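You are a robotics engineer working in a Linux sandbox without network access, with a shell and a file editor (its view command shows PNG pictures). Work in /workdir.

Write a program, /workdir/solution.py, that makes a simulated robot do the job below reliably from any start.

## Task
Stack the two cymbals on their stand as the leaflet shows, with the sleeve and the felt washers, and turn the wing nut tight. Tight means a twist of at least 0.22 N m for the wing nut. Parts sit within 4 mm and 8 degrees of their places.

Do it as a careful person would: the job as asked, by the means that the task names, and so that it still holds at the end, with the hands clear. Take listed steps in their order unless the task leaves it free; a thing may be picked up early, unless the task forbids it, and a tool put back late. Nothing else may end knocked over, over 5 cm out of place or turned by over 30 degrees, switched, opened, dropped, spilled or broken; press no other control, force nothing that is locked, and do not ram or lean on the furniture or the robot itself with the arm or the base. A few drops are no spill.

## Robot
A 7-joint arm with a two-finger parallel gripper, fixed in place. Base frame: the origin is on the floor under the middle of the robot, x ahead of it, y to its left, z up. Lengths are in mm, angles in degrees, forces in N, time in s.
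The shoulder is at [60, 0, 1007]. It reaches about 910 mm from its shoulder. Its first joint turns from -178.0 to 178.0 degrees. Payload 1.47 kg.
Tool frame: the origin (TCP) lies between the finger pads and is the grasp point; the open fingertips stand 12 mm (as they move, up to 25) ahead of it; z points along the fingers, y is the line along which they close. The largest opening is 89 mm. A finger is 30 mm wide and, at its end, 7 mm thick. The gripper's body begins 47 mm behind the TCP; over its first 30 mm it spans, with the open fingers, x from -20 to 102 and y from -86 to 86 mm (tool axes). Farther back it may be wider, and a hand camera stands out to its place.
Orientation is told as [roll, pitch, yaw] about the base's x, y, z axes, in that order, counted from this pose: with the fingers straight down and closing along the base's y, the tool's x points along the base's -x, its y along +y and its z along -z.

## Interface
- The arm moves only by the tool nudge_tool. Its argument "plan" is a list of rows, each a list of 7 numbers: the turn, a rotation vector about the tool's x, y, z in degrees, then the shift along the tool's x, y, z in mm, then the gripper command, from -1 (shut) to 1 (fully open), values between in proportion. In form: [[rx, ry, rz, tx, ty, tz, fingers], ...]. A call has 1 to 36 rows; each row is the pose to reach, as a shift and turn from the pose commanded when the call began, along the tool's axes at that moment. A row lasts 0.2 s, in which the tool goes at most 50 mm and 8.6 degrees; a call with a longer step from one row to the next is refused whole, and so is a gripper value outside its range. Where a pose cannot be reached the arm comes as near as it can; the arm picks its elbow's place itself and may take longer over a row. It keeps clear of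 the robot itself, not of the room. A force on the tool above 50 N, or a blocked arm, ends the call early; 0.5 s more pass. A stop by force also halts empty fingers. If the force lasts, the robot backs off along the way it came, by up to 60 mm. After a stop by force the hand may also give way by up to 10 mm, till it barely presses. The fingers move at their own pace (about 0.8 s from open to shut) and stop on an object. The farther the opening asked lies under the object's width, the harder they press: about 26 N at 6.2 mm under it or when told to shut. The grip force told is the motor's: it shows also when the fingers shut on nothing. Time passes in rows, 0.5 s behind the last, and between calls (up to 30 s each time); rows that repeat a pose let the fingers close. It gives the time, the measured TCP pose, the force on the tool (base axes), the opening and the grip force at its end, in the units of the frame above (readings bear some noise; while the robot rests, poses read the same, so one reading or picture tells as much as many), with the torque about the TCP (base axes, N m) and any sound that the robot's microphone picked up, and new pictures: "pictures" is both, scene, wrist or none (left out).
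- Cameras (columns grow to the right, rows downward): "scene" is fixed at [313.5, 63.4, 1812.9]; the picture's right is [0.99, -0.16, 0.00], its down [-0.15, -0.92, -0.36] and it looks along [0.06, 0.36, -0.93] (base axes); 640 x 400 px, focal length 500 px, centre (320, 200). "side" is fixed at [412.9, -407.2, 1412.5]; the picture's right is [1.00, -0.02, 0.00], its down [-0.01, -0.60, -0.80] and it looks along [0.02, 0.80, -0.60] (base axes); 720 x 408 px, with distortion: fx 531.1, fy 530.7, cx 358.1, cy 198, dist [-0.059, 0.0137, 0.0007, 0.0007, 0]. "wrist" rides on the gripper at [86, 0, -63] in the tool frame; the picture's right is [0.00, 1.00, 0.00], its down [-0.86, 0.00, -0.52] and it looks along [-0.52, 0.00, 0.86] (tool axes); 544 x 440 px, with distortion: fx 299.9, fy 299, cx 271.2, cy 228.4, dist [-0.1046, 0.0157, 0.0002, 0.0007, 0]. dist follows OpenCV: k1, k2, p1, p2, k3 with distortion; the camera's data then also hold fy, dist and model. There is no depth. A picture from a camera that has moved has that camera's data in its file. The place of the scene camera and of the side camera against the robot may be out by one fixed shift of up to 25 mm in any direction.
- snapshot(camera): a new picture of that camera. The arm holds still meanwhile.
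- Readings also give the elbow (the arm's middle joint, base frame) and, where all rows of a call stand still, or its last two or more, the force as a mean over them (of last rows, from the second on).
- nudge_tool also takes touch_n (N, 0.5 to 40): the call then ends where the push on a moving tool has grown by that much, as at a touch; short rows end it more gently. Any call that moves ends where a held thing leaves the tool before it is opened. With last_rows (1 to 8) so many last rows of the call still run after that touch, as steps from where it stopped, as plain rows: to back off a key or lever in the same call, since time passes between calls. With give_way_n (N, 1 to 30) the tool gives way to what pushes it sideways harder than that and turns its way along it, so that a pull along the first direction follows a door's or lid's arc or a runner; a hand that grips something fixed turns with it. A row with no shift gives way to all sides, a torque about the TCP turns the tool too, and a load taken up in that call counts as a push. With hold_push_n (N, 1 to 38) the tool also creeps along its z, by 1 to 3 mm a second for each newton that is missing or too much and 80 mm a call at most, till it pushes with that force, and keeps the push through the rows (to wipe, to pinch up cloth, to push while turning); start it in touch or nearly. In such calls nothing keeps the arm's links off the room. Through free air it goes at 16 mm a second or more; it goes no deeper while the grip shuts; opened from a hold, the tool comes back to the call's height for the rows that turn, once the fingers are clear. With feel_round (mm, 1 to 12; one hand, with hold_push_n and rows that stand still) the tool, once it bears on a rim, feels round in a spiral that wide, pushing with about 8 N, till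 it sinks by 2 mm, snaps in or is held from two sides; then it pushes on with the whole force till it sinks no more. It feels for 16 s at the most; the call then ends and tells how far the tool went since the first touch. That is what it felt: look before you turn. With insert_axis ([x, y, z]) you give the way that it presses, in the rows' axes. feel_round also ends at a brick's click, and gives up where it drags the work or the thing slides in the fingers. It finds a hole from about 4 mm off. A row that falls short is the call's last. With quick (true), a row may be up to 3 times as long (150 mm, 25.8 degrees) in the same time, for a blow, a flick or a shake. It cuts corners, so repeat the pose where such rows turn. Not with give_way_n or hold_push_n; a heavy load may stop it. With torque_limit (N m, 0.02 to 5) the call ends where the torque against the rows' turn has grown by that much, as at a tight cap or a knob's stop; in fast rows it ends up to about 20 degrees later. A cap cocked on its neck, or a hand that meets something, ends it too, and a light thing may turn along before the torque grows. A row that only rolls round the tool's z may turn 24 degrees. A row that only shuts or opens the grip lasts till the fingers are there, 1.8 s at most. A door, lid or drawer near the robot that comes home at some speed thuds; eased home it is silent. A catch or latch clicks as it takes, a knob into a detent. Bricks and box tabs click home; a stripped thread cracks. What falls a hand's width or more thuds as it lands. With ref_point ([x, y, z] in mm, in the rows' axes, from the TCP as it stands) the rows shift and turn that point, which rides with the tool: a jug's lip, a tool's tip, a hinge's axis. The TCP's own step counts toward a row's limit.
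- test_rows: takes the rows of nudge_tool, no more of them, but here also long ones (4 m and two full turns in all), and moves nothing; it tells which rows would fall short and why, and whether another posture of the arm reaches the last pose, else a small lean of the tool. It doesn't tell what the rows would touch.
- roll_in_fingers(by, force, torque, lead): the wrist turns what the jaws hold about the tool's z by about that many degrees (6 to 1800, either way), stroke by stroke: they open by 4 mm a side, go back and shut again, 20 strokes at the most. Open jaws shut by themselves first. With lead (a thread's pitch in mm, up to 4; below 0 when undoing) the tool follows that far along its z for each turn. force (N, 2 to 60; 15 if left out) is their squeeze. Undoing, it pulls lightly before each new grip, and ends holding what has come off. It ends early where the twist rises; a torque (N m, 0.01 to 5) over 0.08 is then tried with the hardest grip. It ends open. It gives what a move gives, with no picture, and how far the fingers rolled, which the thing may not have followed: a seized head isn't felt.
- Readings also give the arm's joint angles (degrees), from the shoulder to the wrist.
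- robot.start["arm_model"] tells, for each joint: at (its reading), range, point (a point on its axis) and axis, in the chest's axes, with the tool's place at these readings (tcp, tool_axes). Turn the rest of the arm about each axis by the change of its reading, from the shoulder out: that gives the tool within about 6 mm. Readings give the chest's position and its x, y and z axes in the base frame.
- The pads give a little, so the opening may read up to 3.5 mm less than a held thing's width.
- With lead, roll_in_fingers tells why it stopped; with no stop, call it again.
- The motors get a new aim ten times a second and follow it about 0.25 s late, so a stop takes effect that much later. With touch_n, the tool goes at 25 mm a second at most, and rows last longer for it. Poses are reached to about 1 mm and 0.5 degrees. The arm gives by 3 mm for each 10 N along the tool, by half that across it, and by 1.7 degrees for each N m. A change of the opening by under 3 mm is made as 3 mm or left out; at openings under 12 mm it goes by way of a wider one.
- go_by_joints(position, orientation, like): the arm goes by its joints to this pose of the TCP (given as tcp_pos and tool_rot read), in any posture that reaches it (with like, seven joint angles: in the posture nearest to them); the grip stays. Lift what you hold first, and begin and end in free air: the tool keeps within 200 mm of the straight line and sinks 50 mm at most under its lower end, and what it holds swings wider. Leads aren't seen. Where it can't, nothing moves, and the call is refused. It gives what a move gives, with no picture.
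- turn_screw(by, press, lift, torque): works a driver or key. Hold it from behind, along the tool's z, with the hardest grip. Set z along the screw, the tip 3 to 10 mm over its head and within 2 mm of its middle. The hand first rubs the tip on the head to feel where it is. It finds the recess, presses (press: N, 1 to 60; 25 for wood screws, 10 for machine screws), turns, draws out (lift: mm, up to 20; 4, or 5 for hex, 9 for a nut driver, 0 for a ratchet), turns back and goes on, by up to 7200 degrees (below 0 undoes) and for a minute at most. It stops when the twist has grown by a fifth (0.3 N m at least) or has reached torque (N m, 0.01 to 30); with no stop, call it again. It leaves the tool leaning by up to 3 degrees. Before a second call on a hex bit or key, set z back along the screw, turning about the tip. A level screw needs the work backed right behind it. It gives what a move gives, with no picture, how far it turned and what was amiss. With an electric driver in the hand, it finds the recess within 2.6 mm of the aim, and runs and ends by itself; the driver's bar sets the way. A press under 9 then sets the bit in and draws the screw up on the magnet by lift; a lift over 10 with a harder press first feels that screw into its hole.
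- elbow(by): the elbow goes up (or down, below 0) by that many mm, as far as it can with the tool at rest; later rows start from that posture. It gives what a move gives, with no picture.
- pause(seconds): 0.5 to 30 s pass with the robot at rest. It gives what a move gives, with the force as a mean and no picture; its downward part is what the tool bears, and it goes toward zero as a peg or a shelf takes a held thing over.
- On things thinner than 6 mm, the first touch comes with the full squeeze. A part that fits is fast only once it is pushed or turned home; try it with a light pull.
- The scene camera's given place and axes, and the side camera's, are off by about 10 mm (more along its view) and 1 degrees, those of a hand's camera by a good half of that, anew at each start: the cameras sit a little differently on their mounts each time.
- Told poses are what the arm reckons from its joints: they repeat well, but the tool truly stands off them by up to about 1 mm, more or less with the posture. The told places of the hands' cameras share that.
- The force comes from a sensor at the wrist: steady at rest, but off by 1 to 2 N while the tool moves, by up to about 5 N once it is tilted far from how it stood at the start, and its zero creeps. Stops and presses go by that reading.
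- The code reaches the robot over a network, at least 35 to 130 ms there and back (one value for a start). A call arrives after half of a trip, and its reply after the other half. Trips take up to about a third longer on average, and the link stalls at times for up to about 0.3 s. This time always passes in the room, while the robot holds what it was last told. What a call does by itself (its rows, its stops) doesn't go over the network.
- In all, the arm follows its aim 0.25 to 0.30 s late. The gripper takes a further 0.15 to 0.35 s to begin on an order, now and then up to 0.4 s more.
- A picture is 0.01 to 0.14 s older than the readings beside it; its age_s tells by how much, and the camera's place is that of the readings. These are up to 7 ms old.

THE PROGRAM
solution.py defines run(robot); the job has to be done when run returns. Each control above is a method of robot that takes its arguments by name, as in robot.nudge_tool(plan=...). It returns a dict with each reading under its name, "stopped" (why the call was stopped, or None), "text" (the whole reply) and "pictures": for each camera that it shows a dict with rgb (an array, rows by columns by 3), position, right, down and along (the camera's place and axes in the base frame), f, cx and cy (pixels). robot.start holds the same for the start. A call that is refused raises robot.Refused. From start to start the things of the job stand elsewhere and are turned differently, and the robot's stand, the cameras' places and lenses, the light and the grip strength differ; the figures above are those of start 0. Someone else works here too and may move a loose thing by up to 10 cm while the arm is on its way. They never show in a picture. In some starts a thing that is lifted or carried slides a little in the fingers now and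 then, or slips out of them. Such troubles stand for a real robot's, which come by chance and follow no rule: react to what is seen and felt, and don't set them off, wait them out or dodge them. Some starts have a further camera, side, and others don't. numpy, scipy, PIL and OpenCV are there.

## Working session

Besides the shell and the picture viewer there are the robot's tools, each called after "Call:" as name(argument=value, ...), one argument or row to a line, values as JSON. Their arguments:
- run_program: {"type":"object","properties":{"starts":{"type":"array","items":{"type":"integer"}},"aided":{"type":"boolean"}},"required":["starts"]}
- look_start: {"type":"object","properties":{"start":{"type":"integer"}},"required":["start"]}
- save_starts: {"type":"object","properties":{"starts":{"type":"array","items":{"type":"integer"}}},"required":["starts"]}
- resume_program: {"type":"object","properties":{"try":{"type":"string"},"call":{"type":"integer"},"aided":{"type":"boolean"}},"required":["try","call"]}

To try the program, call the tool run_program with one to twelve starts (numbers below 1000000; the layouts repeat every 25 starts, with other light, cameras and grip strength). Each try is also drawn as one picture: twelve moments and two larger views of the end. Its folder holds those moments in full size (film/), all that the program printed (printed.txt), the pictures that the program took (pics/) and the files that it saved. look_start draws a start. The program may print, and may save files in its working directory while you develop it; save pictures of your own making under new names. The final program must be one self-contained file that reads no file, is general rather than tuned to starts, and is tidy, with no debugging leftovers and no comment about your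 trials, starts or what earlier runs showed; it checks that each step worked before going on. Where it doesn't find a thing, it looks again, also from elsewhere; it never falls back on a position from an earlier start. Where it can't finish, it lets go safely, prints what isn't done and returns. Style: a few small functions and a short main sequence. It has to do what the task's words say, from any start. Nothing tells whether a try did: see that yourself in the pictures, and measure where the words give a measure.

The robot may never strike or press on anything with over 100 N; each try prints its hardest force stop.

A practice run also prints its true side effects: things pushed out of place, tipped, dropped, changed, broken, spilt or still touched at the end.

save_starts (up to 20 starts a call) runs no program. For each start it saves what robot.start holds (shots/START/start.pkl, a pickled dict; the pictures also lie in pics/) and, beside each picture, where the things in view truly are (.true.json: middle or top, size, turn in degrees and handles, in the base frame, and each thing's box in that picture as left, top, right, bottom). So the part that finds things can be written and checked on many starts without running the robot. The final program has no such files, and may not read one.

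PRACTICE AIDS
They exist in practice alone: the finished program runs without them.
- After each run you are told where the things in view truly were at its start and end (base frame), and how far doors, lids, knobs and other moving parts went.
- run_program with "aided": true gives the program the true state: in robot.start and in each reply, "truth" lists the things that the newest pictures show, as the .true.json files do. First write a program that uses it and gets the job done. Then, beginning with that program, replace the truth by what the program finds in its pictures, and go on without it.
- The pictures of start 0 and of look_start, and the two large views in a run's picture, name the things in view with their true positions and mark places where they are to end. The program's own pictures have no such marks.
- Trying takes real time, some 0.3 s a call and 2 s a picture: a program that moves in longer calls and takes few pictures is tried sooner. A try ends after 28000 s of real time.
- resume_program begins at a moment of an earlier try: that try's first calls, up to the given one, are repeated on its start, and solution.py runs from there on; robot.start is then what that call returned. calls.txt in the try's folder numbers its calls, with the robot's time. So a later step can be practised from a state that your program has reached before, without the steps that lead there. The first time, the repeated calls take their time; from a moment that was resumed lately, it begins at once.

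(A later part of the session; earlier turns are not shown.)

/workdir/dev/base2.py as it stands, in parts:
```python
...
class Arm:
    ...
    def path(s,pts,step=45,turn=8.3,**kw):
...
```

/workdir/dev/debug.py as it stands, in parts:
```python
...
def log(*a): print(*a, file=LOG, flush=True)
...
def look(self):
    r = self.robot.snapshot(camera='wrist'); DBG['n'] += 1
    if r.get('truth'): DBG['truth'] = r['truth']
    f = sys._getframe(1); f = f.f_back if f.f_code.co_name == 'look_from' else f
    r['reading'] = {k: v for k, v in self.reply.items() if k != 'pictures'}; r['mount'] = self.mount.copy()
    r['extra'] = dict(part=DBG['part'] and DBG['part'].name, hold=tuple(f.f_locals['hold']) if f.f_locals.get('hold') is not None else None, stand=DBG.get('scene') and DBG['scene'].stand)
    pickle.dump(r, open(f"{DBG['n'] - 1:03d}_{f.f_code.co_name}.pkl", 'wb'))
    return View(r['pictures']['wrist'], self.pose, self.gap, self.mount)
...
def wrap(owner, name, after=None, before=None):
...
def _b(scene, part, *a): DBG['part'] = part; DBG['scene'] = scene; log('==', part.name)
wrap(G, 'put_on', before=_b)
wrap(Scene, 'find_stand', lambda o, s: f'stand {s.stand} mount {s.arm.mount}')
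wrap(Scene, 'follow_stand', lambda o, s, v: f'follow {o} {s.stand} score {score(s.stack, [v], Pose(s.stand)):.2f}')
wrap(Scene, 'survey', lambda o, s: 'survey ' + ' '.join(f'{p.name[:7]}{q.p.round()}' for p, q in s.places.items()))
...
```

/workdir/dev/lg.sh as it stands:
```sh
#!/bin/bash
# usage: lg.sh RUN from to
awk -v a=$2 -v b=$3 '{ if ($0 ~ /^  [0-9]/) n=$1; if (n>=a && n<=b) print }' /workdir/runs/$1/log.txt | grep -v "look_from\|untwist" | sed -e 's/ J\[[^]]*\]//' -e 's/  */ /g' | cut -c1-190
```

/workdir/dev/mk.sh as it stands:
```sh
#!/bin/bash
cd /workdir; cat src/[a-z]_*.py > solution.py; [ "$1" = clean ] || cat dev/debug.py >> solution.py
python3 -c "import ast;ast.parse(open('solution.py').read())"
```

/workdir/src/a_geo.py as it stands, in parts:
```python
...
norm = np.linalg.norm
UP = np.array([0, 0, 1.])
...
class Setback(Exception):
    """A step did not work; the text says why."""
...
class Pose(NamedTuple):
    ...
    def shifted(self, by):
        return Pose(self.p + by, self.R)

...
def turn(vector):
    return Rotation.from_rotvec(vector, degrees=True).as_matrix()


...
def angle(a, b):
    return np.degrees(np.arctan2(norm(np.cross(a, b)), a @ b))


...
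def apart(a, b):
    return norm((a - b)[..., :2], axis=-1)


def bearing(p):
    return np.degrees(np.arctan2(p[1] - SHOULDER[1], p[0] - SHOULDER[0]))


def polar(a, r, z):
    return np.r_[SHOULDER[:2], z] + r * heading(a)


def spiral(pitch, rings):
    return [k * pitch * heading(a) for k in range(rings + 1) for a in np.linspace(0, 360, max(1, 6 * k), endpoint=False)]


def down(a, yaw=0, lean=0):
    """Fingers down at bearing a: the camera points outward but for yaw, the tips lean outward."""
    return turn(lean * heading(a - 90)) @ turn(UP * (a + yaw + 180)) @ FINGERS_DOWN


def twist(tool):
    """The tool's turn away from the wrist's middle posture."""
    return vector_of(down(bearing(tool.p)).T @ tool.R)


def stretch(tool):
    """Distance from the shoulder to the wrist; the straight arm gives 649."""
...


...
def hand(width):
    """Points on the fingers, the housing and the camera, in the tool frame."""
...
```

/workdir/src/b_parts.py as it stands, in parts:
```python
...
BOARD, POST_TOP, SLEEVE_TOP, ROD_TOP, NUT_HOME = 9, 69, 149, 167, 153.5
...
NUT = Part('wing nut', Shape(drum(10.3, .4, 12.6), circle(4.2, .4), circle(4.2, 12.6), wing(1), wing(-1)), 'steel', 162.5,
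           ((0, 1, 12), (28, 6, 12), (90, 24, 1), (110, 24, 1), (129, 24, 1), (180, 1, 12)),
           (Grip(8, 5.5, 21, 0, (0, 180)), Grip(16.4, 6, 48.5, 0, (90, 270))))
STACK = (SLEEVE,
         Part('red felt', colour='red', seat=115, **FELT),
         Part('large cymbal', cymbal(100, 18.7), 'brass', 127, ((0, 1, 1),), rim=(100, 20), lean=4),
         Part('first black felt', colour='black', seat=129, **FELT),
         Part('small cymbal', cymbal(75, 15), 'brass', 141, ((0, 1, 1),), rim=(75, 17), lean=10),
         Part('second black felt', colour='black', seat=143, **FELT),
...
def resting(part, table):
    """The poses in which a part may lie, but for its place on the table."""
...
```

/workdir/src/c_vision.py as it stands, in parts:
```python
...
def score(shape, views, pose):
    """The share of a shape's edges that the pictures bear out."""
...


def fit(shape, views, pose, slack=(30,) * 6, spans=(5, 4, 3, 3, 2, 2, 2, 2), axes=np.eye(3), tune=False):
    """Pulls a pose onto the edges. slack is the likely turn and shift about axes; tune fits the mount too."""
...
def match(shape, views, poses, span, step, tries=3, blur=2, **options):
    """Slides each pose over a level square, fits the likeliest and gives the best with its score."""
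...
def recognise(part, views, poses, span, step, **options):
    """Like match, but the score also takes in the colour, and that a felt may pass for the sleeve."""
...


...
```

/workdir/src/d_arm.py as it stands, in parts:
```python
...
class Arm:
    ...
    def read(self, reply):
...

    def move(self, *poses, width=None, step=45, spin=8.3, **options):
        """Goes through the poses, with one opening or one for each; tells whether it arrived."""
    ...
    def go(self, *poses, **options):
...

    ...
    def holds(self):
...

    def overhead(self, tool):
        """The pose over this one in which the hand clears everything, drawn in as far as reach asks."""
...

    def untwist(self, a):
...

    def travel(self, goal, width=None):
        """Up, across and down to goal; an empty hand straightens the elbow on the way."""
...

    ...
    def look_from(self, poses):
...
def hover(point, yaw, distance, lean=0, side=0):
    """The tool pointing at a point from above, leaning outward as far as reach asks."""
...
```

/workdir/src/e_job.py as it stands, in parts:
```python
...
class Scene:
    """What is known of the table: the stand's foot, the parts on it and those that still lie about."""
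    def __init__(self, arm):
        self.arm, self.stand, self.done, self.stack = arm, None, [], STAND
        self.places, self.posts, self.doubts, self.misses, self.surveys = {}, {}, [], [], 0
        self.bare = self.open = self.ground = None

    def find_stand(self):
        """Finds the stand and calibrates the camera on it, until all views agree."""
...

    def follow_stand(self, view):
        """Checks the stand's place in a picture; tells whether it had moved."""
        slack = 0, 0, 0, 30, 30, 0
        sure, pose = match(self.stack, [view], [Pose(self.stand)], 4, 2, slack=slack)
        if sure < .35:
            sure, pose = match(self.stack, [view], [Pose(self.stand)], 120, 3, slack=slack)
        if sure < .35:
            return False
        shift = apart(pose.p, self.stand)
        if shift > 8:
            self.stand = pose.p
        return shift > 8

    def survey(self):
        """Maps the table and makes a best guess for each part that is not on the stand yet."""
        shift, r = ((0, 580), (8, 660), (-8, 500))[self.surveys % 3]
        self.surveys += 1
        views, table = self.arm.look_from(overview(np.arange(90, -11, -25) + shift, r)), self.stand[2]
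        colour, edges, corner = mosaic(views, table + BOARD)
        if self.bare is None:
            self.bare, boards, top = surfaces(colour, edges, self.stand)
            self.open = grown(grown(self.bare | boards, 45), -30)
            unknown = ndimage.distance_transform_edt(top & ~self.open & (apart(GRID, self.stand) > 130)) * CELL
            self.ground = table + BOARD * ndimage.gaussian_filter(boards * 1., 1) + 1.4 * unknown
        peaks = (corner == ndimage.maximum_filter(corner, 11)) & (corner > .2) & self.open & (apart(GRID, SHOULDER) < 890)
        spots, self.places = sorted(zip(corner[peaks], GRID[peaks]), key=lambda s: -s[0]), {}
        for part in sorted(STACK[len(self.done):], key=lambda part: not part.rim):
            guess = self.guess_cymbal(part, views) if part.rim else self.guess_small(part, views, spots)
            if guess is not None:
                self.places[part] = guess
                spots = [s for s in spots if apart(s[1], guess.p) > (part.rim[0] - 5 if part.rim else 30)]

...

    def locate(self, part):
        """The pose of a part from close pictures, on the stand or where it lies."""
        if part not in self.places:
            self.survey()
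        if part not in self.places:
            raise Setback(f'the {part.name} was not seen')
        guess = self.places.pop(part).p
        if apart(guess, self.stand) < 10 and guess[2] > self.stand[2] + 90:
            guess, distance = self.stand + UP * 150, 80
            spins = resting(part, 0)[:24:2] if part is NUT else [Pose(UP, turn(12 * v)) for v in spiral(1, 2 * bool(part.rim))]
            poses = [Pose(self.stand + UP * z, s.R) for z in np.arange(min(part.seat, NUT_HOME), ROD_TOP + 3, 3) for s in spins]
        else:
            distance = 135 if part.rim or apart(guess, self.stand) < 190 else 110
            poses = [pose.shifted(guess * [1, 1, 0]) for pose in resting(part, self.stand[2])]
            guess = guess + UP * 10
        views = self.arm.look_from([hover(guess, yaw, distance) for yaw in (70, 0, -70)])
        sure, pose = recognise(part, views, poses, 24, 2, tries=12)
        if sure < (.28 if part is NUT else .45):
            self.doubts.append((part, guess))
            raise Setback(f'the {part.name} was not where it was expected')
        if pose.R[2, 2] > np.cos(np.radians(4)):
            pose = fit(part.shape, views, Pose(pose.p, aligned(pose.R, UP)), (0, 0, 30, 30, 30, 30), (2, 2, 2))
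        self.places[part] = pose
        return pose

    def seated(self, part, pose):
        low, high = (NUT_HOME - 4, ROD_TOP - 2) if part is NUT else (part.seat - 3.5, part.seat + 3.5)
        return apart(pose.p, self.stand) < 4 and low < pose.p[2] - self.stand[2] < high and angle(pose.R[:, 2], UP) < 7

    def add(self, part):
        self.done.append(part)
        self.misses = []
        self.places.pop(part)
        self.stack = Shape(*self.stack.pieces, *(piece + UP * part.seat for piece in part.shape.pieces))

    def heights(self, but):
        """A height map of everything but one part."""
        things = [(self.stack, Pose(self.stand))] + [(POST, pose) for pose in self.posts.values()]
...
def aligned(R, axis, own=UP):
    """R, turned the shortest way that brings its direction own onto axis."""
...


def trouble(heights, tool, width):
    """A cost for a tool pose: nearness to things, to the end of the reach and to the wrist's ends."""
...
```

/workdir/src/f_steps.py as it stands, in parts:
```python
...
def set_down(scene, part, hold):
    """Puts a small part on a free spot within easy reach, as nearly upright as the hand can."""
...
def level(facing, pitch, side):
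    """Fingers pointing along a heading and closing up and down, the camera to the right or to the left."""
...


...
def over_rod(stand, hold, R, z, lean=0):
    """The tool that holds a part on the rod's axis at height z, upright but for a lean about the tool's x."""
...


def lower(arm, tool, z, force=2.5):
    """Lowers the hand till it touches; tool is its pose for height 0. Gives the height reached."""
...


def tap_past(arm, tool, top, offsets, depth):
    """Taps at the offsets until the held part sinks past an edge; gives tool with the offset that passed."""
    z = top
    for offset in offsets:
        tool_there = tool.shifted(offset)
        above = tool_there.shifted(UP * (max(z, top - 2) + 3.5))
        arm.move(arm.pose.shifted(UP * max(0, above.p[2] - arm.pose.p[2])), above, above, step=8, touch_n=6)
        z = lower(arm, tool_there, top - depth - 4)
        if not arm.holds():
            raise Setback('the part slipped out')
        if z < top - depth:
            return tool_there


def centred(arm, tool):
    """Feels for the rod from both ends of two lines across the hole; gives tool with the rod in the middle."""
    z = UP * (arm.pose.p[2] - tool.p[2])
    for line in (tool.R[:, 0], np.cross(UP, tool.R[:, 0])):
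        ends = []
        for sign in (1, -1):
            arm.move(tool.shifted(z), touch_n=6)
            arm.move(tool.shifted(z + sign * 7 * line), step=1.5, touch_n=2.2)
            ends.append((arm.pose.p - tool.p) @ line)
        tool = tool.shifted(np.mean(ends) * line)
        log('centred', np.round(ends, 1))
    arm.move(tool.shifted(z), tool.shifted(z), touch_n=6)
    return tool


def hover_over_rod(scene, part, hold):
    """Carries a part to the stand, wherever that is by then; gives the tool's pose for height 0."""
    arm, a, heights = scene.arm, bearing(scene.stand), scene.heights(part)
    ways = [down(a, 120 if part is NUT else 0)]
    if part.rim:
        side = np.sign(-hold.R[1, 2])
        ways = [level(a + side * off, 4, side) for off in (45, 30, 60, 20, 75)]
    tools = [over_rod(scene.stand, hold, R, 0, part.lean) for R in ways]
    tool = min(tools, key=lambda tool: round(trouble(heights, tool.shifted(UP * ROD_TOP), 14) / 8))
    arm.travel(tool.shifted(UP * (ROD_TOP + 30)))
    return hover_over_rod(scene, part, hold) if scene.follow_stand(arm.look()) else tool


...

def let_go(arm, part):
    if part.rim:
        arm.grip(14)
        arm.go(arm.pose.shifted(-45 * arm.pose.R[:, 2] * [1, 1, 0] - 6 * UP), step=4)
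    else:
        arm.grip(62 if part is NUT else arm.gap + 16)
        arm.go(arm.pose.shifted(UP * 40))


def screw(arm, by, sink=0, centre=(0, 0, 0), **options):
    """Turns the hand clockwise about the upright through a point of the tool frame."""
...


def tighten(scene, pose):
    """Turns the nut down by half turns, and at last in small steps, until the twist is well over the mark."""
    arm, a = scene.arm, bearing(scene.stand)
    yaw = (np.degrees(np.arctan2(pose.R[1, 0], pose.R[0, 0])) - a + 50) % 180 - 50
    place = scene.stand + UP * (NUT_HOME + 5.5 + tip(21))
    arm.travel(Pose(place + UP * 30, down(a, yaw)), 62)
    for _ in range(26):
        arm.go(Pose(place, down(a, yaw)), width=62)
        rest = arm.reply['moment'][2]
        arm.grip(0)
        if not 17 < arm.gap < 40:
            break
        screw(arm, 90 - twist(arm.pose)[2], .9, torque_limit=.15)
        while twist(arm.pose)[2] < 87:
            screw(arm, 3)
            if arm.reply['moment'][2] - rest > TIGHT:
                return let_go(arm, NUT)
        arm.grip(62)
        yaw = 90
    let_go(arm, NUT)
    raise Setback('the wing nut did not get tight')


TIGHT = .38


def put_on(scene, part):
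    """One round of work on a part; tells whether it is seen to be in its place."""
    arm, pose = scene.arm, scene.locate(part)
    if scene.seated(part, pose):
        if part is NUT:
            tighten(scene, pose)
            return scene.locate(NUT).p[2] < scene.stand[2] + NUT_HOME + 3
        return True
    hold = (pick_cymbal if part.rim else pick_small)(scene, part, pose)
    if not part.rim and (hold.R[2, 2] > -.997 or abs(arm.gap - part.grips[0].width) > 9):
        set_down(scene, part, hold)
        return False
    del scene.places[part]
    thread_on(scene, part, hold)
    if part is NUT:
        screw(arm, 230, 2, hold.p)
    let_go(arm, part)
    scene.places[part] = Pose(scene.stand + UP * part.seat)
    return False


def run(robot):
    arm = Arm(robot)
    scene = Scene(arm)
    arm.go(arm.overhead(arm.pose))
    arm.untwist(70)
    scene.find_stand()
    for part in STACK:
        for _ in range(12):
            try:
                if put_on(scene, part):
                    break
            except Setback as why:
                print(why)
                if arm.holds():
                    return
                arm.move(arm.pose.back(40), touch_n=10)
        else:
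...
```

```bash
cd /workdir; cat dev/off2.py; ls runs/022_start116/*.pkl | sed -n 15,28p | xargs -n1 basename | tr '\n' ' '; dev/lg.sh 022_start116 56 66 | cut -c1-140; grep -h "hover_over_rod" runs/022_start105/log.txt | grep -o "w[0-9.]*/[0-9.]*" | tr '\n' ' '
python3 - <<'E'
import sys; sys.path.insert(0,'dev')
exec(''.join(open(f'src/{f}').read() for f in ['a_geo.py','b_parts.py','c_vision.py','d_arm.py']))
for r in (450,600,690):
  P=polar(30,r,740+150)
  for look in [(70,80),(0,80),(90,70,0,25),(90,70,0,-25),(-90,70,0,25),(140,70,25),(130,70,20,-15),(-130,70,20,15),(0,70,-25)]:
    t=hover(P,*look); c=t(np.array([86,0,-63])); v=P-UP*40-c
    print(r,look,'obl %.0f'%angle(v,-UP),'twist %.0f'%norm(twist(t)),'str %.0f'%stretch(t), 'low %.0f'%(t(hand(88))[:,2].min()-740))
E
```

```text
import glob,os,time,sys,pickle
for f in sorted(glob.glob('/workdir/src/[a-e]_*.py')): exec(compile(open(f).read(),f,'exec'))
RUNS=sorted(glob.glob('/workdir/runs/01[45]_*'))
def load(f,mount):
    d=pickle.load(open(f,'rb')); r=d['reading']
    tool=Pose(np.array(r['tcp_pos']),Rotation.from_euler('xyz',r['tool_rot'],degrees=True).as_matrix()@FINGERS_DOWN)
    v=View(d['pictures']['wrist'],tool,r['gripper_width'],d['mount'].copy() if mount is None else mount); v.tool=tool; v.r=r; v.truth=d.get('truth'); v.name=os.path.basename(f)[:-4]; return v
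def tru(v,name): return [t for t in v.truth if t['name']==name]
def draw(v,items,size=120,zoom=3,c=None):
    im=np.ascontiguousarray(v.picture['rgb'][:,:,::-1]); im=(255*(im/255.)**.8).astype('u1')
    c=np.array([272,220]) if size>=440 else v.pixels(items[0][1].p if c is None else c); o=np.round(c-size/2)
    im=cv2.warpAffine(im,np.array([[zoom,0,-o[0]*zoom],[0,zoom,-o[1]*zoom]],float),(int(size*zoom),int(size*zoom)),flags=cv2.INTER_CUBIC)
    for s,T in items:
        for q in v.outline(s,T)[1]: cv2.circle(im,tuple(int(x) for x in (q-o)*zoom*16),12,(0,255,0),-1,cv2.LINE_AA,4)
    cv2.putText(im,v.name,(3,12),0,.4,(0,255,255)); return im
def sheet(ims,cols,f='v.png'):
    while len(ims)%cols: ims.append(ims[0]*0)
    cv2.imwrite('/workdir/dev/'+f,np.vstack([np.hstack(ims[i:i+cols]) for i in range(0,len(ims),cols)]))
def calib(d): return np.load(d+'/mount.npy')
034_survey.pkl 036_survey.pkl 040_locate.pkl 042_locate.pkl 044_locate.pkl 052_hover_over_rod.pkl 061_locate.pkl 063_locate.pkl 065_locate.pkl 068_survey.pkl 070_survey.pkl 072_survey.pkl 074_survey.pkl 076_survey.pkl  56 94s tap_past [627. 301.9 941.4] tw[0 0 0] F[0.2, 0.1, -0.2] M0.01 w11.2/21.0 | [626.0, 303.0, 920.0] t0 hand [-0.3 -1.4 21.4]
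 57 98s thread_on [627.5 302.6 889. ] tw[0 0 0] F[-0.4, -0.4, 1.9] M0.01 w11.2/20.5 | [626.0, 304.0, 867.0] t0 hand [-0.7 -2.1 22. ]
 58 100s let_go [627.4 302.7 887.9] tw[0 0 0] F[0.2, 0.3, -0.1] M0.01 w27.3/0.1 | [626.0, 304.0, 867.0] t0 hand [-0.7 -1.9 20.9]
 59 100s let_go [627.1 302. 926.8] tw[0 0 0] F[0.0, 0.0, -0.5] M0.0 w27.3/0.0 | [626.0, 304.0, 867.0] t0 hand [-0.1 -2.6 59.8]
== sleeve
recognise 0.42 [626.8 301.5 847.6] tilt 0.6
SETBACK in locate the sleeve was not where it was expected
SETBACK in put_on the sleeve was not where it was expected
 66 113s run [ 626.1 301.4 1009.5] tw[ 0 0 70] F[0.2, 0.3, 0.0] M0.0 w88.9/0.1 
== sleeve
w11.1/28.0 w31.5/7.0 w2.3/25.0 w31.5/6.2 w2.3/24.6 w31.9/7.4 w20.8/27.7 450 (70, 80) obl 25 twist 70 str 429 low 217
450 (0, 80) obl 25 twist 0 str 429 low 217
450 (90, 70, 0, 25) obl 6 twist 96 str 432 low 196
450 (90, 70, 0, -25) obl 47 twist 89 str 432 low 196
450 (-90, 70, 0, 25) obl 47 twist 89 str 432 low 196
450 (140, 70, 25) obl 44 twist 141 str 283 low 183
450 (130, 70, 20, -15) obl 47 twist 132 str 315 low 191
450 (-130, 70, 20, 15) obl 47 twist 132 str 315 low 191
450 (0, 70, -25) obl 47 twist 25 str 553 low 196
600 (70, 80) obl 25 twist 70 str 565 low 217
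600 (0, 80) obl 25 twist 0 str 565 low 217
600 (90, 70, 0, 25) obl 6 twist 95 str 567 low 196
600 (90, 70, 0, -25) obl 47 twist 90 str 567 low 196
600 (-90, 70, 0, 25) obl 47 twist 90 str 567 low 196
600 (140, 70, 25) obl 44 twist 141 str 421 low 183
600 (130, 70, 20, -15) obl 47 twist 132 str 450 low 191
600 (-130, 70, 20, 15) obl 47 twist 132 str 450 low 191
600 (0, 70, -25) obl 35 twist 10 str 616 low 204
690 (70, 80) obl 24 twist 70 str 614 low 211
690 (0, 80) obl 20 twist 6 str 614 low 215
690 (90, 70, 0, 25) obl 8 twist 94 str 617 low 190
690 (90, 70, 0, -25) obl 47 twist 92 str 617 low 190
690 (-90, 70, 0, 25) obl 47 twist 92 str 617 low 190
690 (140, 70, 25) obl 44 twist 141 str 506 low 183
690 (130, 70, 20, -15) obl 47 twist 132 str 535 low 191
690 (-130, 70, 20, 15) obl 47 twist 132 str 535 low 191
690 (0, 70, -25) obl 22 twist 5 str 617 low 206
```

```bash
cd /workdir; cp -r src dev/src_022; python3 - <<'E'
import re
s=open('src/e_job.py').read()
a=s.index("    def follow_stand"); b=s.index("    def survey")
s=s[:a]+'''    def follow_stand(self, views, least):
        """Checks the stand's place in pictures; tells whether it had moved by more than least."""
        for span, step in (4, 2), (120, 3):
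            sure, pose = match(self.stack, views, [Pose(self.stand)], span, step, slack=(0, 0, 0, 30, 30, 0))
            if sure > .35:
                moved = apart(pose.p, self.stand) > least
                self.stand = pose.p if moved else self.stand
                return moved

'''+s[b:]
a=s.index("    def locate"); b=s.index("    def seated")
s=s[:a]+'''    def seat(self, part):
        return Pose(self.stand + UP * part.seat)

    def look_at_stand(self):
        return self.arm.look_from([hover(self.stand + UP * 150, *look) for look in ((80, 70, 0, -20), (0, 80), (-80, 70, 0, 20))])

    def locate(self, part):
        """The pose of a part from close pictures, on the stand or where it lies."""
        if part not in self.places:
            self.survey()
        guess = self.places.pop(part, self.seat(part)).p
        if apart(guess, self.stand) < 10 and guess[2] > self.stand[2] + 90:
            spins = resting(part, 0)[:24:2] if part is NUT else [Pose(UP, turn(12 * v)) for v in spiral(1, 2 * bool(part.rim))]
            poses = [Pose(self.stand + UP * z, s.R) for z in np.arange(min(part.seat, NUT_HOME), ROD_TOP + 3, 3) for s in spins]
            self.views = self.look_at_stand()
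        else:
            distance = 135 if part.rim or apart(guess, self.stand) < 190 else 110
            poses = [pose.shifted(guess * [1, 1, 0]) for pose in resting(part, self.stand[2])]
            self.views = self.arm.look_from([hover(guess + UP * 10, yaw, distance) for yaw in (70, 0, -70)])
        sure, pose = recognise(part, self.views, poses, 24, 2, tries=12)
        if sure < (.28 if part is NUT else .45):
            self.doubts.append((part, guess))
            raise Setback(f'the {part.name} was not where it was expected')
        if pose.R[2, 2] > np.cos(np.radians(4)):
            pose = fit(part.shape, self.views, Pose(pose.p, aligned(pose.R, UP)), (0, 0, 30, 30, 30, 30), (2, 2, 2))
        self.places[part] = pose
        return pose

'''+s[b:]
s=s.replace('''part.shape.pieces))

    def heights''','''part.shape.pieces))
        self.follow_stand(self.views, 1)

    def heights''')
s=s.replace("self.bare = self.open = self.ground = None","self.bare = self.open = self.ground = self.views = None")
open('src/e_job.py','w').write(s)

s=open('src/f_steps.py').read()
s=s.replace('''            raise Setback('the part slipped out')
        if z < top - depth:
            return tool_there
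''','''            raise Setback('the part slipped out')
        if z < top - depth:
            return tool_there
''')
s=s.replace('''        log('centred', np.round(ends, 1))\n''','')
a=s.index("def hover_over_rod"); b=s.index("def let_go")
s=s[:a]+'''def hover_over_rod(scene, part, hold, least=8):
    """Carries a part to the stand, wherever that is by then; gives the tool's pose for height 0."""
    arm, a, heights = scene.arm, bearing(scene.stand), scene.heights(part)
    ways = [down(a, 120 if part is NUT else 0)]
    if part.rim:
        side = np.sign(-hold.R[1, 2])
        ways = [level(a + side * off, 4, side) for off in (45, 30, 60, 20, 75)]
    tools = [over_rod(scene.stand, hold, R, 0, part.lean) for R in ways]
    tool = min(tools, key=lambda tool: round(trouble(heights, tool.shifted(UP * ROD_TOP), 14) / 8))
    arm.travel(tool.shifted(UP * (ROD_TOP + 30)))
    moved = scene.follow_stand([arm.look()], least)
    return hover_over_rod(scene, part, hold, 1.5) if moved else tool


def onto_rod(scene, part, hold):
    """Gets the rod's end into the hole of a held part. That may have slid in the hand, so it is done by touch."""
    arm = scene.arm
    for attempt in range(2):
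        tool = hover_over_rod(scene, part, hold, 1.5 if attempt else 8)
        offsets = spiral(2.5, 7)
        if not part.rim:
            aside = tool.shifted(5 * tool.R[:, 1])
            arm.go(aside.shifted(UP * (ROD_TOP + 25)))
            slid = lower(arm, aside, ROD_TOP - 15) - ROD_TOP
            tool, offsets = tool.shifted(UP * slid), spiral(1, 1) + spiral(2.2 if part.soft else 1, 4)
            if slid < -13:
                continue
        if passed := tap_past(arm, tool, ROD_TOP, offsets, 2.5 if part is NUT else 5):
            return passed
    raise Setback(f'the {part.name} did not go over the rod')


def past_sleeve(arm, tool):
    """Works a cymbal's close-fitting hole over the sleeve's end."""
    for _ in range(4):
        tool = centred(arm, tool)
        if passed := tap_past(arm, tool, SLEEVE_TOP, spiral(.7, 1) + spiral(.9, 1)[1:], 4):
            return passed
    raise Setback('the cymbal did not go over the sleeve')


def thread_on(scene, part, hold):
    """Takes a held part down the rod. A squeezed felt stops on the sleeve's end, and drops once it is let go."""
    arm, tool = scene.arm, onto_rod(scene, part, hold)
    if part is NUT:
        screw(arm, 230, 2, hold.p)
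    elif part.soft:
        lower(arm, centred(arm, tool), part.seat - 1)
    elif part.rim:
        lower(arm, past_sleeve(arm, tool), part.seat - 1, 6)
    else:
        for _ in range(4):
            if lower(arm, tool, part.seat - 1, 6) < part.seat + 2:
                break
            tool = Pose(np.r_[arm.pose.p[:2], tool.p[2]], tool.R)


'''+s[b:]
s=s.replace('''        arm.go(Pose(place, down(a, yaw)), width=62)
''','''        arm.go(Pose(place, down(a, yaw)), width=62)
        arm.go(Pose(place, down(a, yaw)))
''')
a=s.index("TIGHT = .38")
s=s[:a]+'''TIGHT = .38


def put_on(scene, part):
    """One round of work on a part; tells whether it is seen to be in its place."""
    arm, pose = scene.arm, scene.locate(part)
    if scene.seated(part, pose):
        if part is NUT:
            tighten(scene, pose)
            return scene.locate(NUT).p[2] < scene.stand[2] + NUT_HOME + 3
        return True
    del scene.places[part]
    scene.hold = (pick_cymbal if part.rim else pick_small)(scene, part, pose)
    if part.rim or (scene.hold.R[2, 2] < -.997 and abs(arm.gap - part.grips[0].width) < 9):
        try:
            thread_on(scene, part, scene.hold)
        finally:
            scene.places[part] = scene.seat(part)
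        let_go(arm, part)
    else:
        set_down(scene, part, scene.hold)
    return False


def persist(scene, part):
    """Works on a part round after round, backing off and emptying the hand after a setback."""
    arm = scene.arm
    for _ in range(16):
        try:
            if arm.holds():
                set_down(scene, part, scene.hold)
            if scene.stand is None:
                scene.find_stand()
            if put_on(scene, part):
                return True
        except (Setback, arm.robot.Refused) as why:
            print(f'{part.name}: {why}')
            arm.move(arm.pose.shifted(UP * 30), touch_n=10)
    return False


def run(robot):
    arm = Arm(robot)
    scene = Scene(arm)
    arm.go(arm.overhead(arm.pose))
    arm.untwist(70)
    for part in STACK:
        if not persist(scene, part):
            print('Not done:', ', '.join(part.name for part in STACK[len(scene.done):]))
            break
        scene.add(part)
    arm.move(arm.overhead(arm.pose.shifted(UP * 40)))
'''
open('src/f_steps.py','w').write(s)
s=open('dev/debug.py').read()
s=s.replace("wrap(Scene, 'follow_stand', lambda o, s, v: f'follow {o} {s.stand} score {score(s.stack, [v], Pose(s.stand)):.2f}')","wrap(Scene, 'follow_stand', lambda o, s, v, l: f'follow {o} {s.stand} score {score(s.stack, v, Pose(s.stand)):.2f} fit {fit(s.stack, v, Pose(s.stand), (0,0,0,30,30,0)).p - s.stand}')")
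s=s.replace("wrap(G, 'put_on', before=_b)","wrap(G, 'put_on', before=_b)\nwrap(G, 'set_down')")
s=s.replace("f = f.f_back if f.f_code.co_name == 'look_from' else f","f = f.f_back if f.f_code.co_name == 'look_from' else f; f = f.f_back if f.f_code.co_name == 'look_at_stand' else f")
open('dev/debug.py','w').write(s)
E
dev/mk.sh; cat > dev/sum.sh <<'E'
#!/bin/bash
for r in "$@"; do echo -n "#### $r"; awk '{ if ($0 ~ /^  [0-9]/) {n=$1; if ($3!=last) {if (last ~ /tap_past|tighten|set_down|flat/ && (c>2 || last !~ /tap/)) printf "%s:%d@%d ", substr(last,1,3), c, n; c=0; last=$3}; c++; if ($3=="hover_over_rod" && match($0,/hand \[.*\]/)) {h=substr($0,RSTART+5); gsub(/ +/," ",h); printf "%s ", h}} else if ($0 ~ /^SETBACK in put_on/) printf "!!%s@%d ", substr($0,19,70), n; else if ($0 ~ /^follow True/) printf "!!moved@%d ", n; else if ($0 ~ /^recognise/) printf "r%s ", substr($2,2); else if ($0 ~ /^==/ && $0!=p) {p=$0; printf "\n%s: ", $2} }' /workdir/runs/$r/log.txt | sed -e 's/the arm did not arrive (stopped in row [0-9]*: the held thing[a-z ]*/SLIPOUT/g' -e 's/the [a-z ]* was not where it was expected/NOTTHERE/g'; echo; done
E
```

```text
(no output)
```

Call:
run_program(
  starts=[107,116,119,110,106,118,101,102],
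  aided=true,
)

```text
start 107: the program ran to its end; ended at 797 s after 424 calls; force stops 0; side effects: none; picture: runs/023_start107/film.png
truly, at the start (base frame, mm): cymbal stand middle [482.0, 362.0, 823.0], turned -32.0 degrees; cymbal sleeve middle [620.0, 52.0, 771.0], turned -177.0 degrees; red felt washer middle [179.0, 478.0, 755.0], turned -105.0 degrees; large cymbal middle [322.0, 606.0, 800.0], turned -43.0 degrees; black felt washer middle [190.0, 704.0, 746.0], turned -42.0 degrees; small cymbal middle [756.0, 180.0, 801.0], turned -41.0 degrees; black felt washer middle [122.0, 639.0, 746.0], turned 170.0 degrees; wing nut middle [564.0, 99.0, 761.0], turned 144.0 degrees
truly, at the end (base frame, mm): cymbal stand middle [482.0, 363.0, 823.0], turned -33.0 degrees; cymbal sleeve middle [482.0, 363.0, 867.0], turned -136.0 degrees; red felt washer middle [481.0, 364.0, 861.0], turned -110.0 degrees; large cymbal middle [482.0, 363.0, 857.0], turned -56.0 degrees; black felt washer middle [483.0, 363.0, 888.0], turned -79.0 degrees; small cymbal middle [482.0, 362.0, 872.0], turned -2.0 degrees; black felt washer middle [482.0, 363.0, 874.0], turned 112.0 degrees; wing nut middle [482.0, 363.0, 905.0], turned -32.0 degrees; cymbal leaflet middle [736.0, 603.0, 873.0], turned -37.0 degrees; cymbal board middle [720.0, 139.0, 779.0], turned -41.0 degrees; felt board middle [292.0, 573.0, 779.0], turned -43.0 degrees

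start 116: the program ran to its end; ended at 804 s after 396 calls; force stops 0; side effects: none; picture: runs/023_start116/film.png
truly, at the start (base frame, mm): cymbal stand middle [626.0, 304.0, 823.0], turned -38.0 degrees; cymbal sleeve middle [751.0, -56.0, 762.0], turned 37.0 degrees; red felt washer middle [382.0, 403.0, 755.0], turned 94.0 degrees; large cymbal middle [419.0, 559.0, 800.0], turned -46.0 degrees; black felt washer middle [217.0, 492.0, 755.0], turned 8.0 degrees; small cymbal middle [855.0, 166.0, 801.0], turned -45.0 degrees; black felt washer middle [199.0, 584.0, 746.0], turned 66.0 degrees; wing nut middle [810.0, 251.0, 761.0], turned 60.0 degrees; felt board middle [387.0, 527.0, 779.0], turned -46.0 degrees
truly, at the end (base frame, mm): cymbal stand middle [626.0, 303.0, 823.0], turned -39.0 degrees; cymbal sleeve middle [626.0, 303.0, 867.0], turned 71.0 degrees; red felt washer middle [626.0, 303.0, 861.0], turned 72.0 degrees; large cymbal middle [626.0, 303.0, 857.0], turned -62.0 degrees; black felt washer middle [626.0, 303.0, 874.0], turned -42.0 degrees; small cymbal middle [625.0, 302.0, 872.0], turned -13.0 degrees; black felt washer middle [626.0, 303.0, 888.0], turned 14.0 degrees; wing nut middle [626.0, 303.0, 905.0], turned -136.0 degrees; cymbal board middle [816.0, 127.0, 779.0], turned -45.0 degrees; cymbal leaflet middle [869.0, 599.0, 873.0], turned -30.0 degrees; felt board middle [387.0, 527.0, 779.0], turned -46.0 degrees
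small cymbal: the arm did not arrive (out of reach)
wing nut: the arm did not arrive (out of reach)

start 119: the program ran to its end; ended at 831 s after 438 calls; force stops 0; side effects: none; picture: runs/023_start119/film.png
truly, at the start (base frame, mm): cymbal stand middle [463.0, 311.0, 823.0], turned -73.0 degrees; cymbal sleeve middle [741.0, -46.0, 762.0], turned 151.0 degrees; red felt washer middle [333.0, 447.0, 746.0], turned 159.0 degrees; large cymbal middle [279.0, 576.0, 800.0], turned -45.0 degrees; black felt washer middle [122.0, 636.0, 746.0], turned -30.0 degrees; small cymbal middle [720.0, 147.0, 801.0], turned -47.0 degrees; black felt washer middle [248.0, 418.0, 755.0], turned -64.0 degrees; wing nut middle [697.0, 33.0, 761.0], turned 33.0 degrees; felt board middle [247.0, 544.0, 779.0], turned -45.0 degrees
truly, at the end (base frame, mm): cymbal stand middle [463.0, 311.0, 823.0], turned -73.0 degrees; cymbal sleeve middle [463.0, 310.0, 867.0], turned -167.0 degrees; red felt washer middle [462.0, 311.0, 861.0], turned 157.0 degrees; large cymbal middle [462.0, 310.0, 857.0], turned -62.0 degrees; black felt washer middle [464.0, 311.0, 888.0], turned -84.0 degrees; small cymbal middle [463.0, 310.0, 872.0], turned -9.0 degrees; black felt washer middle [463.0, 310.0, 874.0], turned -55.0 degrees; wing nut middle [463.0, 311.0, 905.0], turned -175.0 degrees; cymbal board middle [680.0, 110.0, 779.0], turned -47.0 degrees; cymbal leaflet middle [707.0, 593.0, 873.0], turned -29.0 degrees; felt board middle [247.0, 545.0, 779.0], turned -45.0 degrees
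red felt: the arm did not arrive (stopped in row 9: the held thing left the tool; the commanded pose is now the measured one)
red felt: the red felt was not where it was expected
wing nut: the fingers did not get the wing nut

start 110: the program ran to its end; ended at 831 s after 410 calls; force stops 0; side effects: none; picture: runs/023_start110/film.png
truly, at the start (base frame, mm): cymbal stand middle [525.0, 260.0, 823.0], turned -43.0 degrees; cymbal sleeve middle [770.0, -164.0, 762.0], turned -46.0 degrees; red felt washer middle [276.0, 276.0, 751.0], turned -23.0 degrees; large cymbal middle [350.0, 506.0, 800.0], turned -45.0 degrees; black felt washer middle [100.0, 473.0, 746.0], turned 146.0 degrees; small cymbal middle [762.0, 79.0, 801.0], turned -43.0 degrees; black felt washer middle [317.0, 349.0, 755.0], turned 148.0 degrees; wing nut middle [605.0, 59.0, 761.0], turned -165.0 degrees; felt board middle [318.0, 474.0, 779.0], turned -45.0 degrees
truly, at the end (base frame, mm): cymbal stand middle [524.0, 260.0, 823.0], turned -43.0 degrees; cymbal sleeve middle [524.0, 260.0, 867.0], turned 1.0 degrees; red felt washer middle [525.0, 260.0, 861.0], turned -51.0 degrees; large cymbal middle [524.0, 260.0, 857.0], turned -61.0 degrees; black felt washer middle [524.0, 259.0, 888.0], turned 107.0 degrees; small cymbal middle [524.0, 259.0, 872.0], turned -6.0 degrees; black felt washer middle [525.0, 260.0, 874.0], turned 116.0 degrees; wing nut middle [524.0, 260.0, 905.0], turned -45.0 degrees; cymbal board middle [726.0, 39.0, 779.0], turned -43.0 degrees; cymbal leaflet middle [759.0, 499.0, 873.0], turned -32.0 degrees; felt board middle [318.0, 474.0, 779.0], turned -45.0 degrees
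second black felt: the arm did not arrive (stopped in row 13: the held thing left the tool; the commanded pose is now the measured one)
second black felt: the second black felt was not where it was expected

start 106: the program ran to its end; ended at 1066 s after 590 calls; force stops 0; side effects: none; picture: runs/023_start106/film.png
truly, at the start (base frame, mm): cymbal stand middle [530.0, 418.0, 823.0], turned -33.0 degrees; cymbal sleeve middle [623.0, 162.0, 771.0], turned 20.0 degrees; red felt washer middle [271.0, 446.0, 746.0], turned 27.0 degrees; large cymbal middle [294.0, 672.0, 800.0], turned -43.0 degrees; black felt washer middle [158.0, 570.0, 755.0], turned 113.0 degrees; small cymbal middle [739.0, 235.0, 801.0], turned -41.0 degrees; black felt washer middle [400.0, 575.0, 746.0], turned 112.0 degrees; wing nut middle [651.0, 329.0, 750.0], turned -136.0 degrees; felt board middle [263.0, 639.0, 779.0], turned -43.0 degrees
truly, at the end (base frame, mm): cymbal stand middle [530.0, 418.0, 823.0], turned -33.0 degrees; cymbal sleeve middle [530.0, 417.0, 867.0], turned 54.0 degrees; red felt washer middle [531.0, 417.0, 861.0], turned 16.0 degrees; large cymbal middle [531.0, 418.0, 858.0], turned -49.0 degrees; black felt washer middle [530.0, 417.0, 875.0], turned 34.0 degrees; small cymbal middle [531.0, 417.0, 873.0], turned 5.0 degrees; black felt washer middle [531.0, 418.0, 889.0], turned 55.0 degrees; wing nut middle [646.0, 319.0, 750.0], turned 161.0 degrees; felt board middle [263.0, 640.0, 779.0], turned -43.0 degrees; red synth plug middle [293.0, 867.0, 747.0], turned -45.0 degrees; red synth plug middle [275.0, 884.0, 747.0], turned -45.0 degrees; yellow synth plug middle [260.0, 899.0, 747.0], turned -45.0 degrees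; yellow synth plug middle [243.0, 917.0, 747.0], turned -45.0 degrees; purple synth plug middle [228.0, 932.0, 747.0], turned -45.0 degrees; purple synth plug middle [210.0, 949.0, 747.0], turned -45.0 degrees; red synth lead middle [366.0, 958.0, 742.0]
red felt: the fingers did not get the red felt
wing nut: the arm did not arrive (out of reach)
wing nut: the wing nut was not where it was expected
wing nut: the fingers did not get the wing nut
wing nut: the fingers did not get the wing nut
wing nut: the wing nut was not where it was expected
wing nut: the wing nut was not where it was expected
wing nut: the wing nut was not where it was expected
wing nut: the fingers did not get the wing nut
wing nut: the wing nut was not where it was expected
wing nut: the wing nut was not where it was expected
wing nut: the fingers did not get the wing nut
wing nut: the wing nut was not where it was expected
wing nut: the fingers did not get the wing nut
wing nut: the wing nut was not where it was expected
wing nut: the wing nut was not where it was expected
wing nut: the wing nut was not where it was expected
Not done: wing nut

start 118: the program ran to its end; ended at 1000 s after 562 calls; force stops 0; side effects: none; picture: runs/023_start118/film.png
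truly, at the start (base frame, mm): cymbal stand middle [557.0, 294.0, 823.0], turned -19.0 degrees; cymbal sleeve middle [732.0, -90.0, 771.0], turned 111.0 degrees; red felt washer middle [334.0, 359.0, 755.0], turned -173.0 degrees; large cymbal middle [385.0, 541.0, 800.0], turned -45.0 degrees; black felt washer middle [148.0, 524.0, 746.0], turned -148.0 degrees; small cymbal middle [822.0, 111.0, 801.0], turned -47.0 degrees; black felt washer middle [506.0, 474.0, 746.0], turned -133.0 degrees; wing nut middle [866.0, -29.0, 749.0], turned -121.0 degrees; felt board middle [353.0, 509.0, 779.0], turned -45.0 degrees
truly, at the end (base frame, mm): cymbal stand middle [557.0, 294.0, 823.0], turned -19.0 degrees; cymbal sleeve middle [557.0, 293.0, 867.0], turned 143.0 degrees; red felt washer middle [556.0, 293.0, 861.0], turned 90.0 degrees; large cymbal middle [557.0, 294.0, 858.0], turned -58.0 degrees; black felt washer middle [485.0, 380.0, 746.0], turned 176.0 degrees; small cymbal middle [557.0, 293.0, 873.0], turned -11.0 degrees; black felt washer middle [558.0, 293.0, 875.0], turned -74.0 degrees; wing nut middle [866.0, -29.0, 749.0], turned -121.0 degrees; red synth plug middle [364.0, 725.0, 747.0], turned -45.0 degrees; red synth plug middle [346.0, 743.0, 747.0], turned -45.0 degrees; yellow synth plug middle [331.0, 758.0, 747.0], turned -45.0 degrees; yellow synth plug middle [313.0, 776.0, 747.0], turned -45.0 degrees; purple synth plug middle [298.0, 790.0, 747.0], turned -45.0 degrees; purple synth plug middle [281.0, 808.0, 747.0], turned -45.0 degrees; felt board middle [352.0, 503.0, 779.0], turned -44.0 degrees; red synth lead middle [437.0, 817.0, 742.0]
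red felt: the fingers did not get the red felt
first black felt: the arm did not arrive (stopped in row 16: the held thing left the tool; the commanded pose is now the measured one)
first black felt: the first black felt was not where it was expected
second black felt: the second black felt was not where it was expected
second black felt: the fingers did not get the second black felt
second black felt: the fingers did not get the second black felt
second black felt: the second black felt was not where it was expected
second black felt: the fingers did not get the second black felt
second black felt: the fingers did not get the second black felt
second black felt: the second black felt was not where it was expected
second black felt: the fingers did not get the second black felt
second black felt: the fingers did not get the second black felt
second black felt: the second black felt was not where it was expected
second black felt: the fingers did not get the second black felt
second black felt: the fingers did not get the second black felt
second black felt: the second black felt was not where it was expected
second black felt: the fingers did not get the second black felt
second black felt: the fingers did not get the second black felt
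second black felt: the second black felt was not where it was expected
Not done: second black felt, wing nut

start 101: the program ran to its end; ended at 979 s after 496 calls; force stops 0; side effects: none; picture: runs/023_start101/film.png
truly, at the start (base frame, mm): cymbal stand middle [457.0, 346.0, 823.0], turned -32.0 degrees; cymbal sleeve middle [537.0, 15.0, 762.0], turned 131.0 degrees; red felt washer middle [251.0, 457.0, 754.0], turned -137.0 degrees; large cymbal middle [247.0, 609.0, 800.0], turned -44.0 degrees; black felt washer middle [173.0, 395.0, 753.0], turned -164.0 degrees; small cymbal middle [709.0, 190.0, 801.0], turned -49.0 degrees; black felt washer middle [28.0, 616.0, 746.0], turned -6.0 degrees; wing nut middle [771.0, 92.0, 756.0], turned 128.0 degrees; felt board middle [216.0, 577.0, 779.0], turned -44.0 degrees
truly, at the end (base frame, mm): cymbal stand middle [457.0, 346.0, 823.0], turned -32.0 degrees; cymbal sleeve middle [457.0, 346.0, 867.0], turned 175.0 degrees; red felt washer middle [457.0, 346.0, 861.0], turned 133.0 degrees; large cymbal middle [456.0, 346.0, 857.0], turned -60.0 degrees; black felt washer middle [457.0, 346.0, 874.0], turned -170.0 degrees; small cymbal middle [457.0, 345.0, 872.0], turned -11.0 degrees; black felt washer middle [458.0, 347.0, 888.0], turned -63.0 degrees; wing nut middle [457.0, 346.0, 905.0], turned 152.0 degrees; cymbal board middle [667.0, 153.0, 779.0], turned -49.0 degrees; cymbal leaflet middle [671.0, 630.0, 873.0], turned -40.0 degrees; felt board middle [216.0, 577.0, 779.0], turned -43.0 degrees
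wing nut: the fingers did not get the wing nut
wing nut: the arm did not arrive (stopped in row 1: the held thing left the tool; the commanded pose is now the measured one)
wing nut: the fingers did not get the wing nut
wing nut: the wing nut was not where it was expected
wing nut: the arm did not arrive (stopped in row 3: the arm was blocked (arm near the robot's body); the commanded pose is now the measured one)

start 102: the program ran to its end; ended at 843 s after 429 calls; force stops 0; side effects: none; picture: runs/023_start102/film.png
truly, at the start (base frame, mm): cymbal stand middle [616.0, 321.0, 823.0], turned -65.0 degrees; cymbal sleeve middle [662.0, 123.0, 768.0], turned -32.0 degrees; red felt washer middle [375.0, 362.0, 752.0], turned -131.0 degrees; large cymbal middle [442.0, 571.0, 800.0], turned -50.0 degrees; black felt washer middle [276.0, 552.0, 755.0], turned -21.0 degrees; small cymbal middle [838.0, 159.0, 801.0], turned -38.0 degrees; black felt washer middle [437.0, 433.0, 755.0], turned 85.0 degrees; wing nut middle [790.0, -31.0, 761.0], turned 121.0 degrees; cymbal board middle [804.0, 116.0, 779.0], turned -38.0 degrees
truly, at the end (base frame, mm): cymbal stand middle [616.0, 321.0, 823.0], turned -65.0 degrees; cymbal sleeve middle [616.0, 321.0, 867.0], turned -17.0 degrees; red felt washer middle [615.0, 321.0, 861.0], turned 134.0 degrees; large cymbal middle [616.0, 321.0, 857.0], turned -61.0 degrees; black felt washer middle [617.0, 321.0, 874.0], turned -65.0 degrees; small cymbal middle [616.0, 321.0, 872.0], turned -6.0 degrees; black felt washer middle [616.0, 321.0, 888.0], turned 63.0 degrees; wing nut middle [616.0, 321.0, 905.0], turned 24.0 degrees; cymbal board middle [804.0, 116.0, 779.0], turned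 -38.0 degrees; cymbal leaflet middle [855.0, 591.0, 873.0], turned -37.0 degrees; felt board middle [407.0, 542.0, 779.0], turned -50.0 degrees
small cymbal: the arm did not arrive (out of reach)
```

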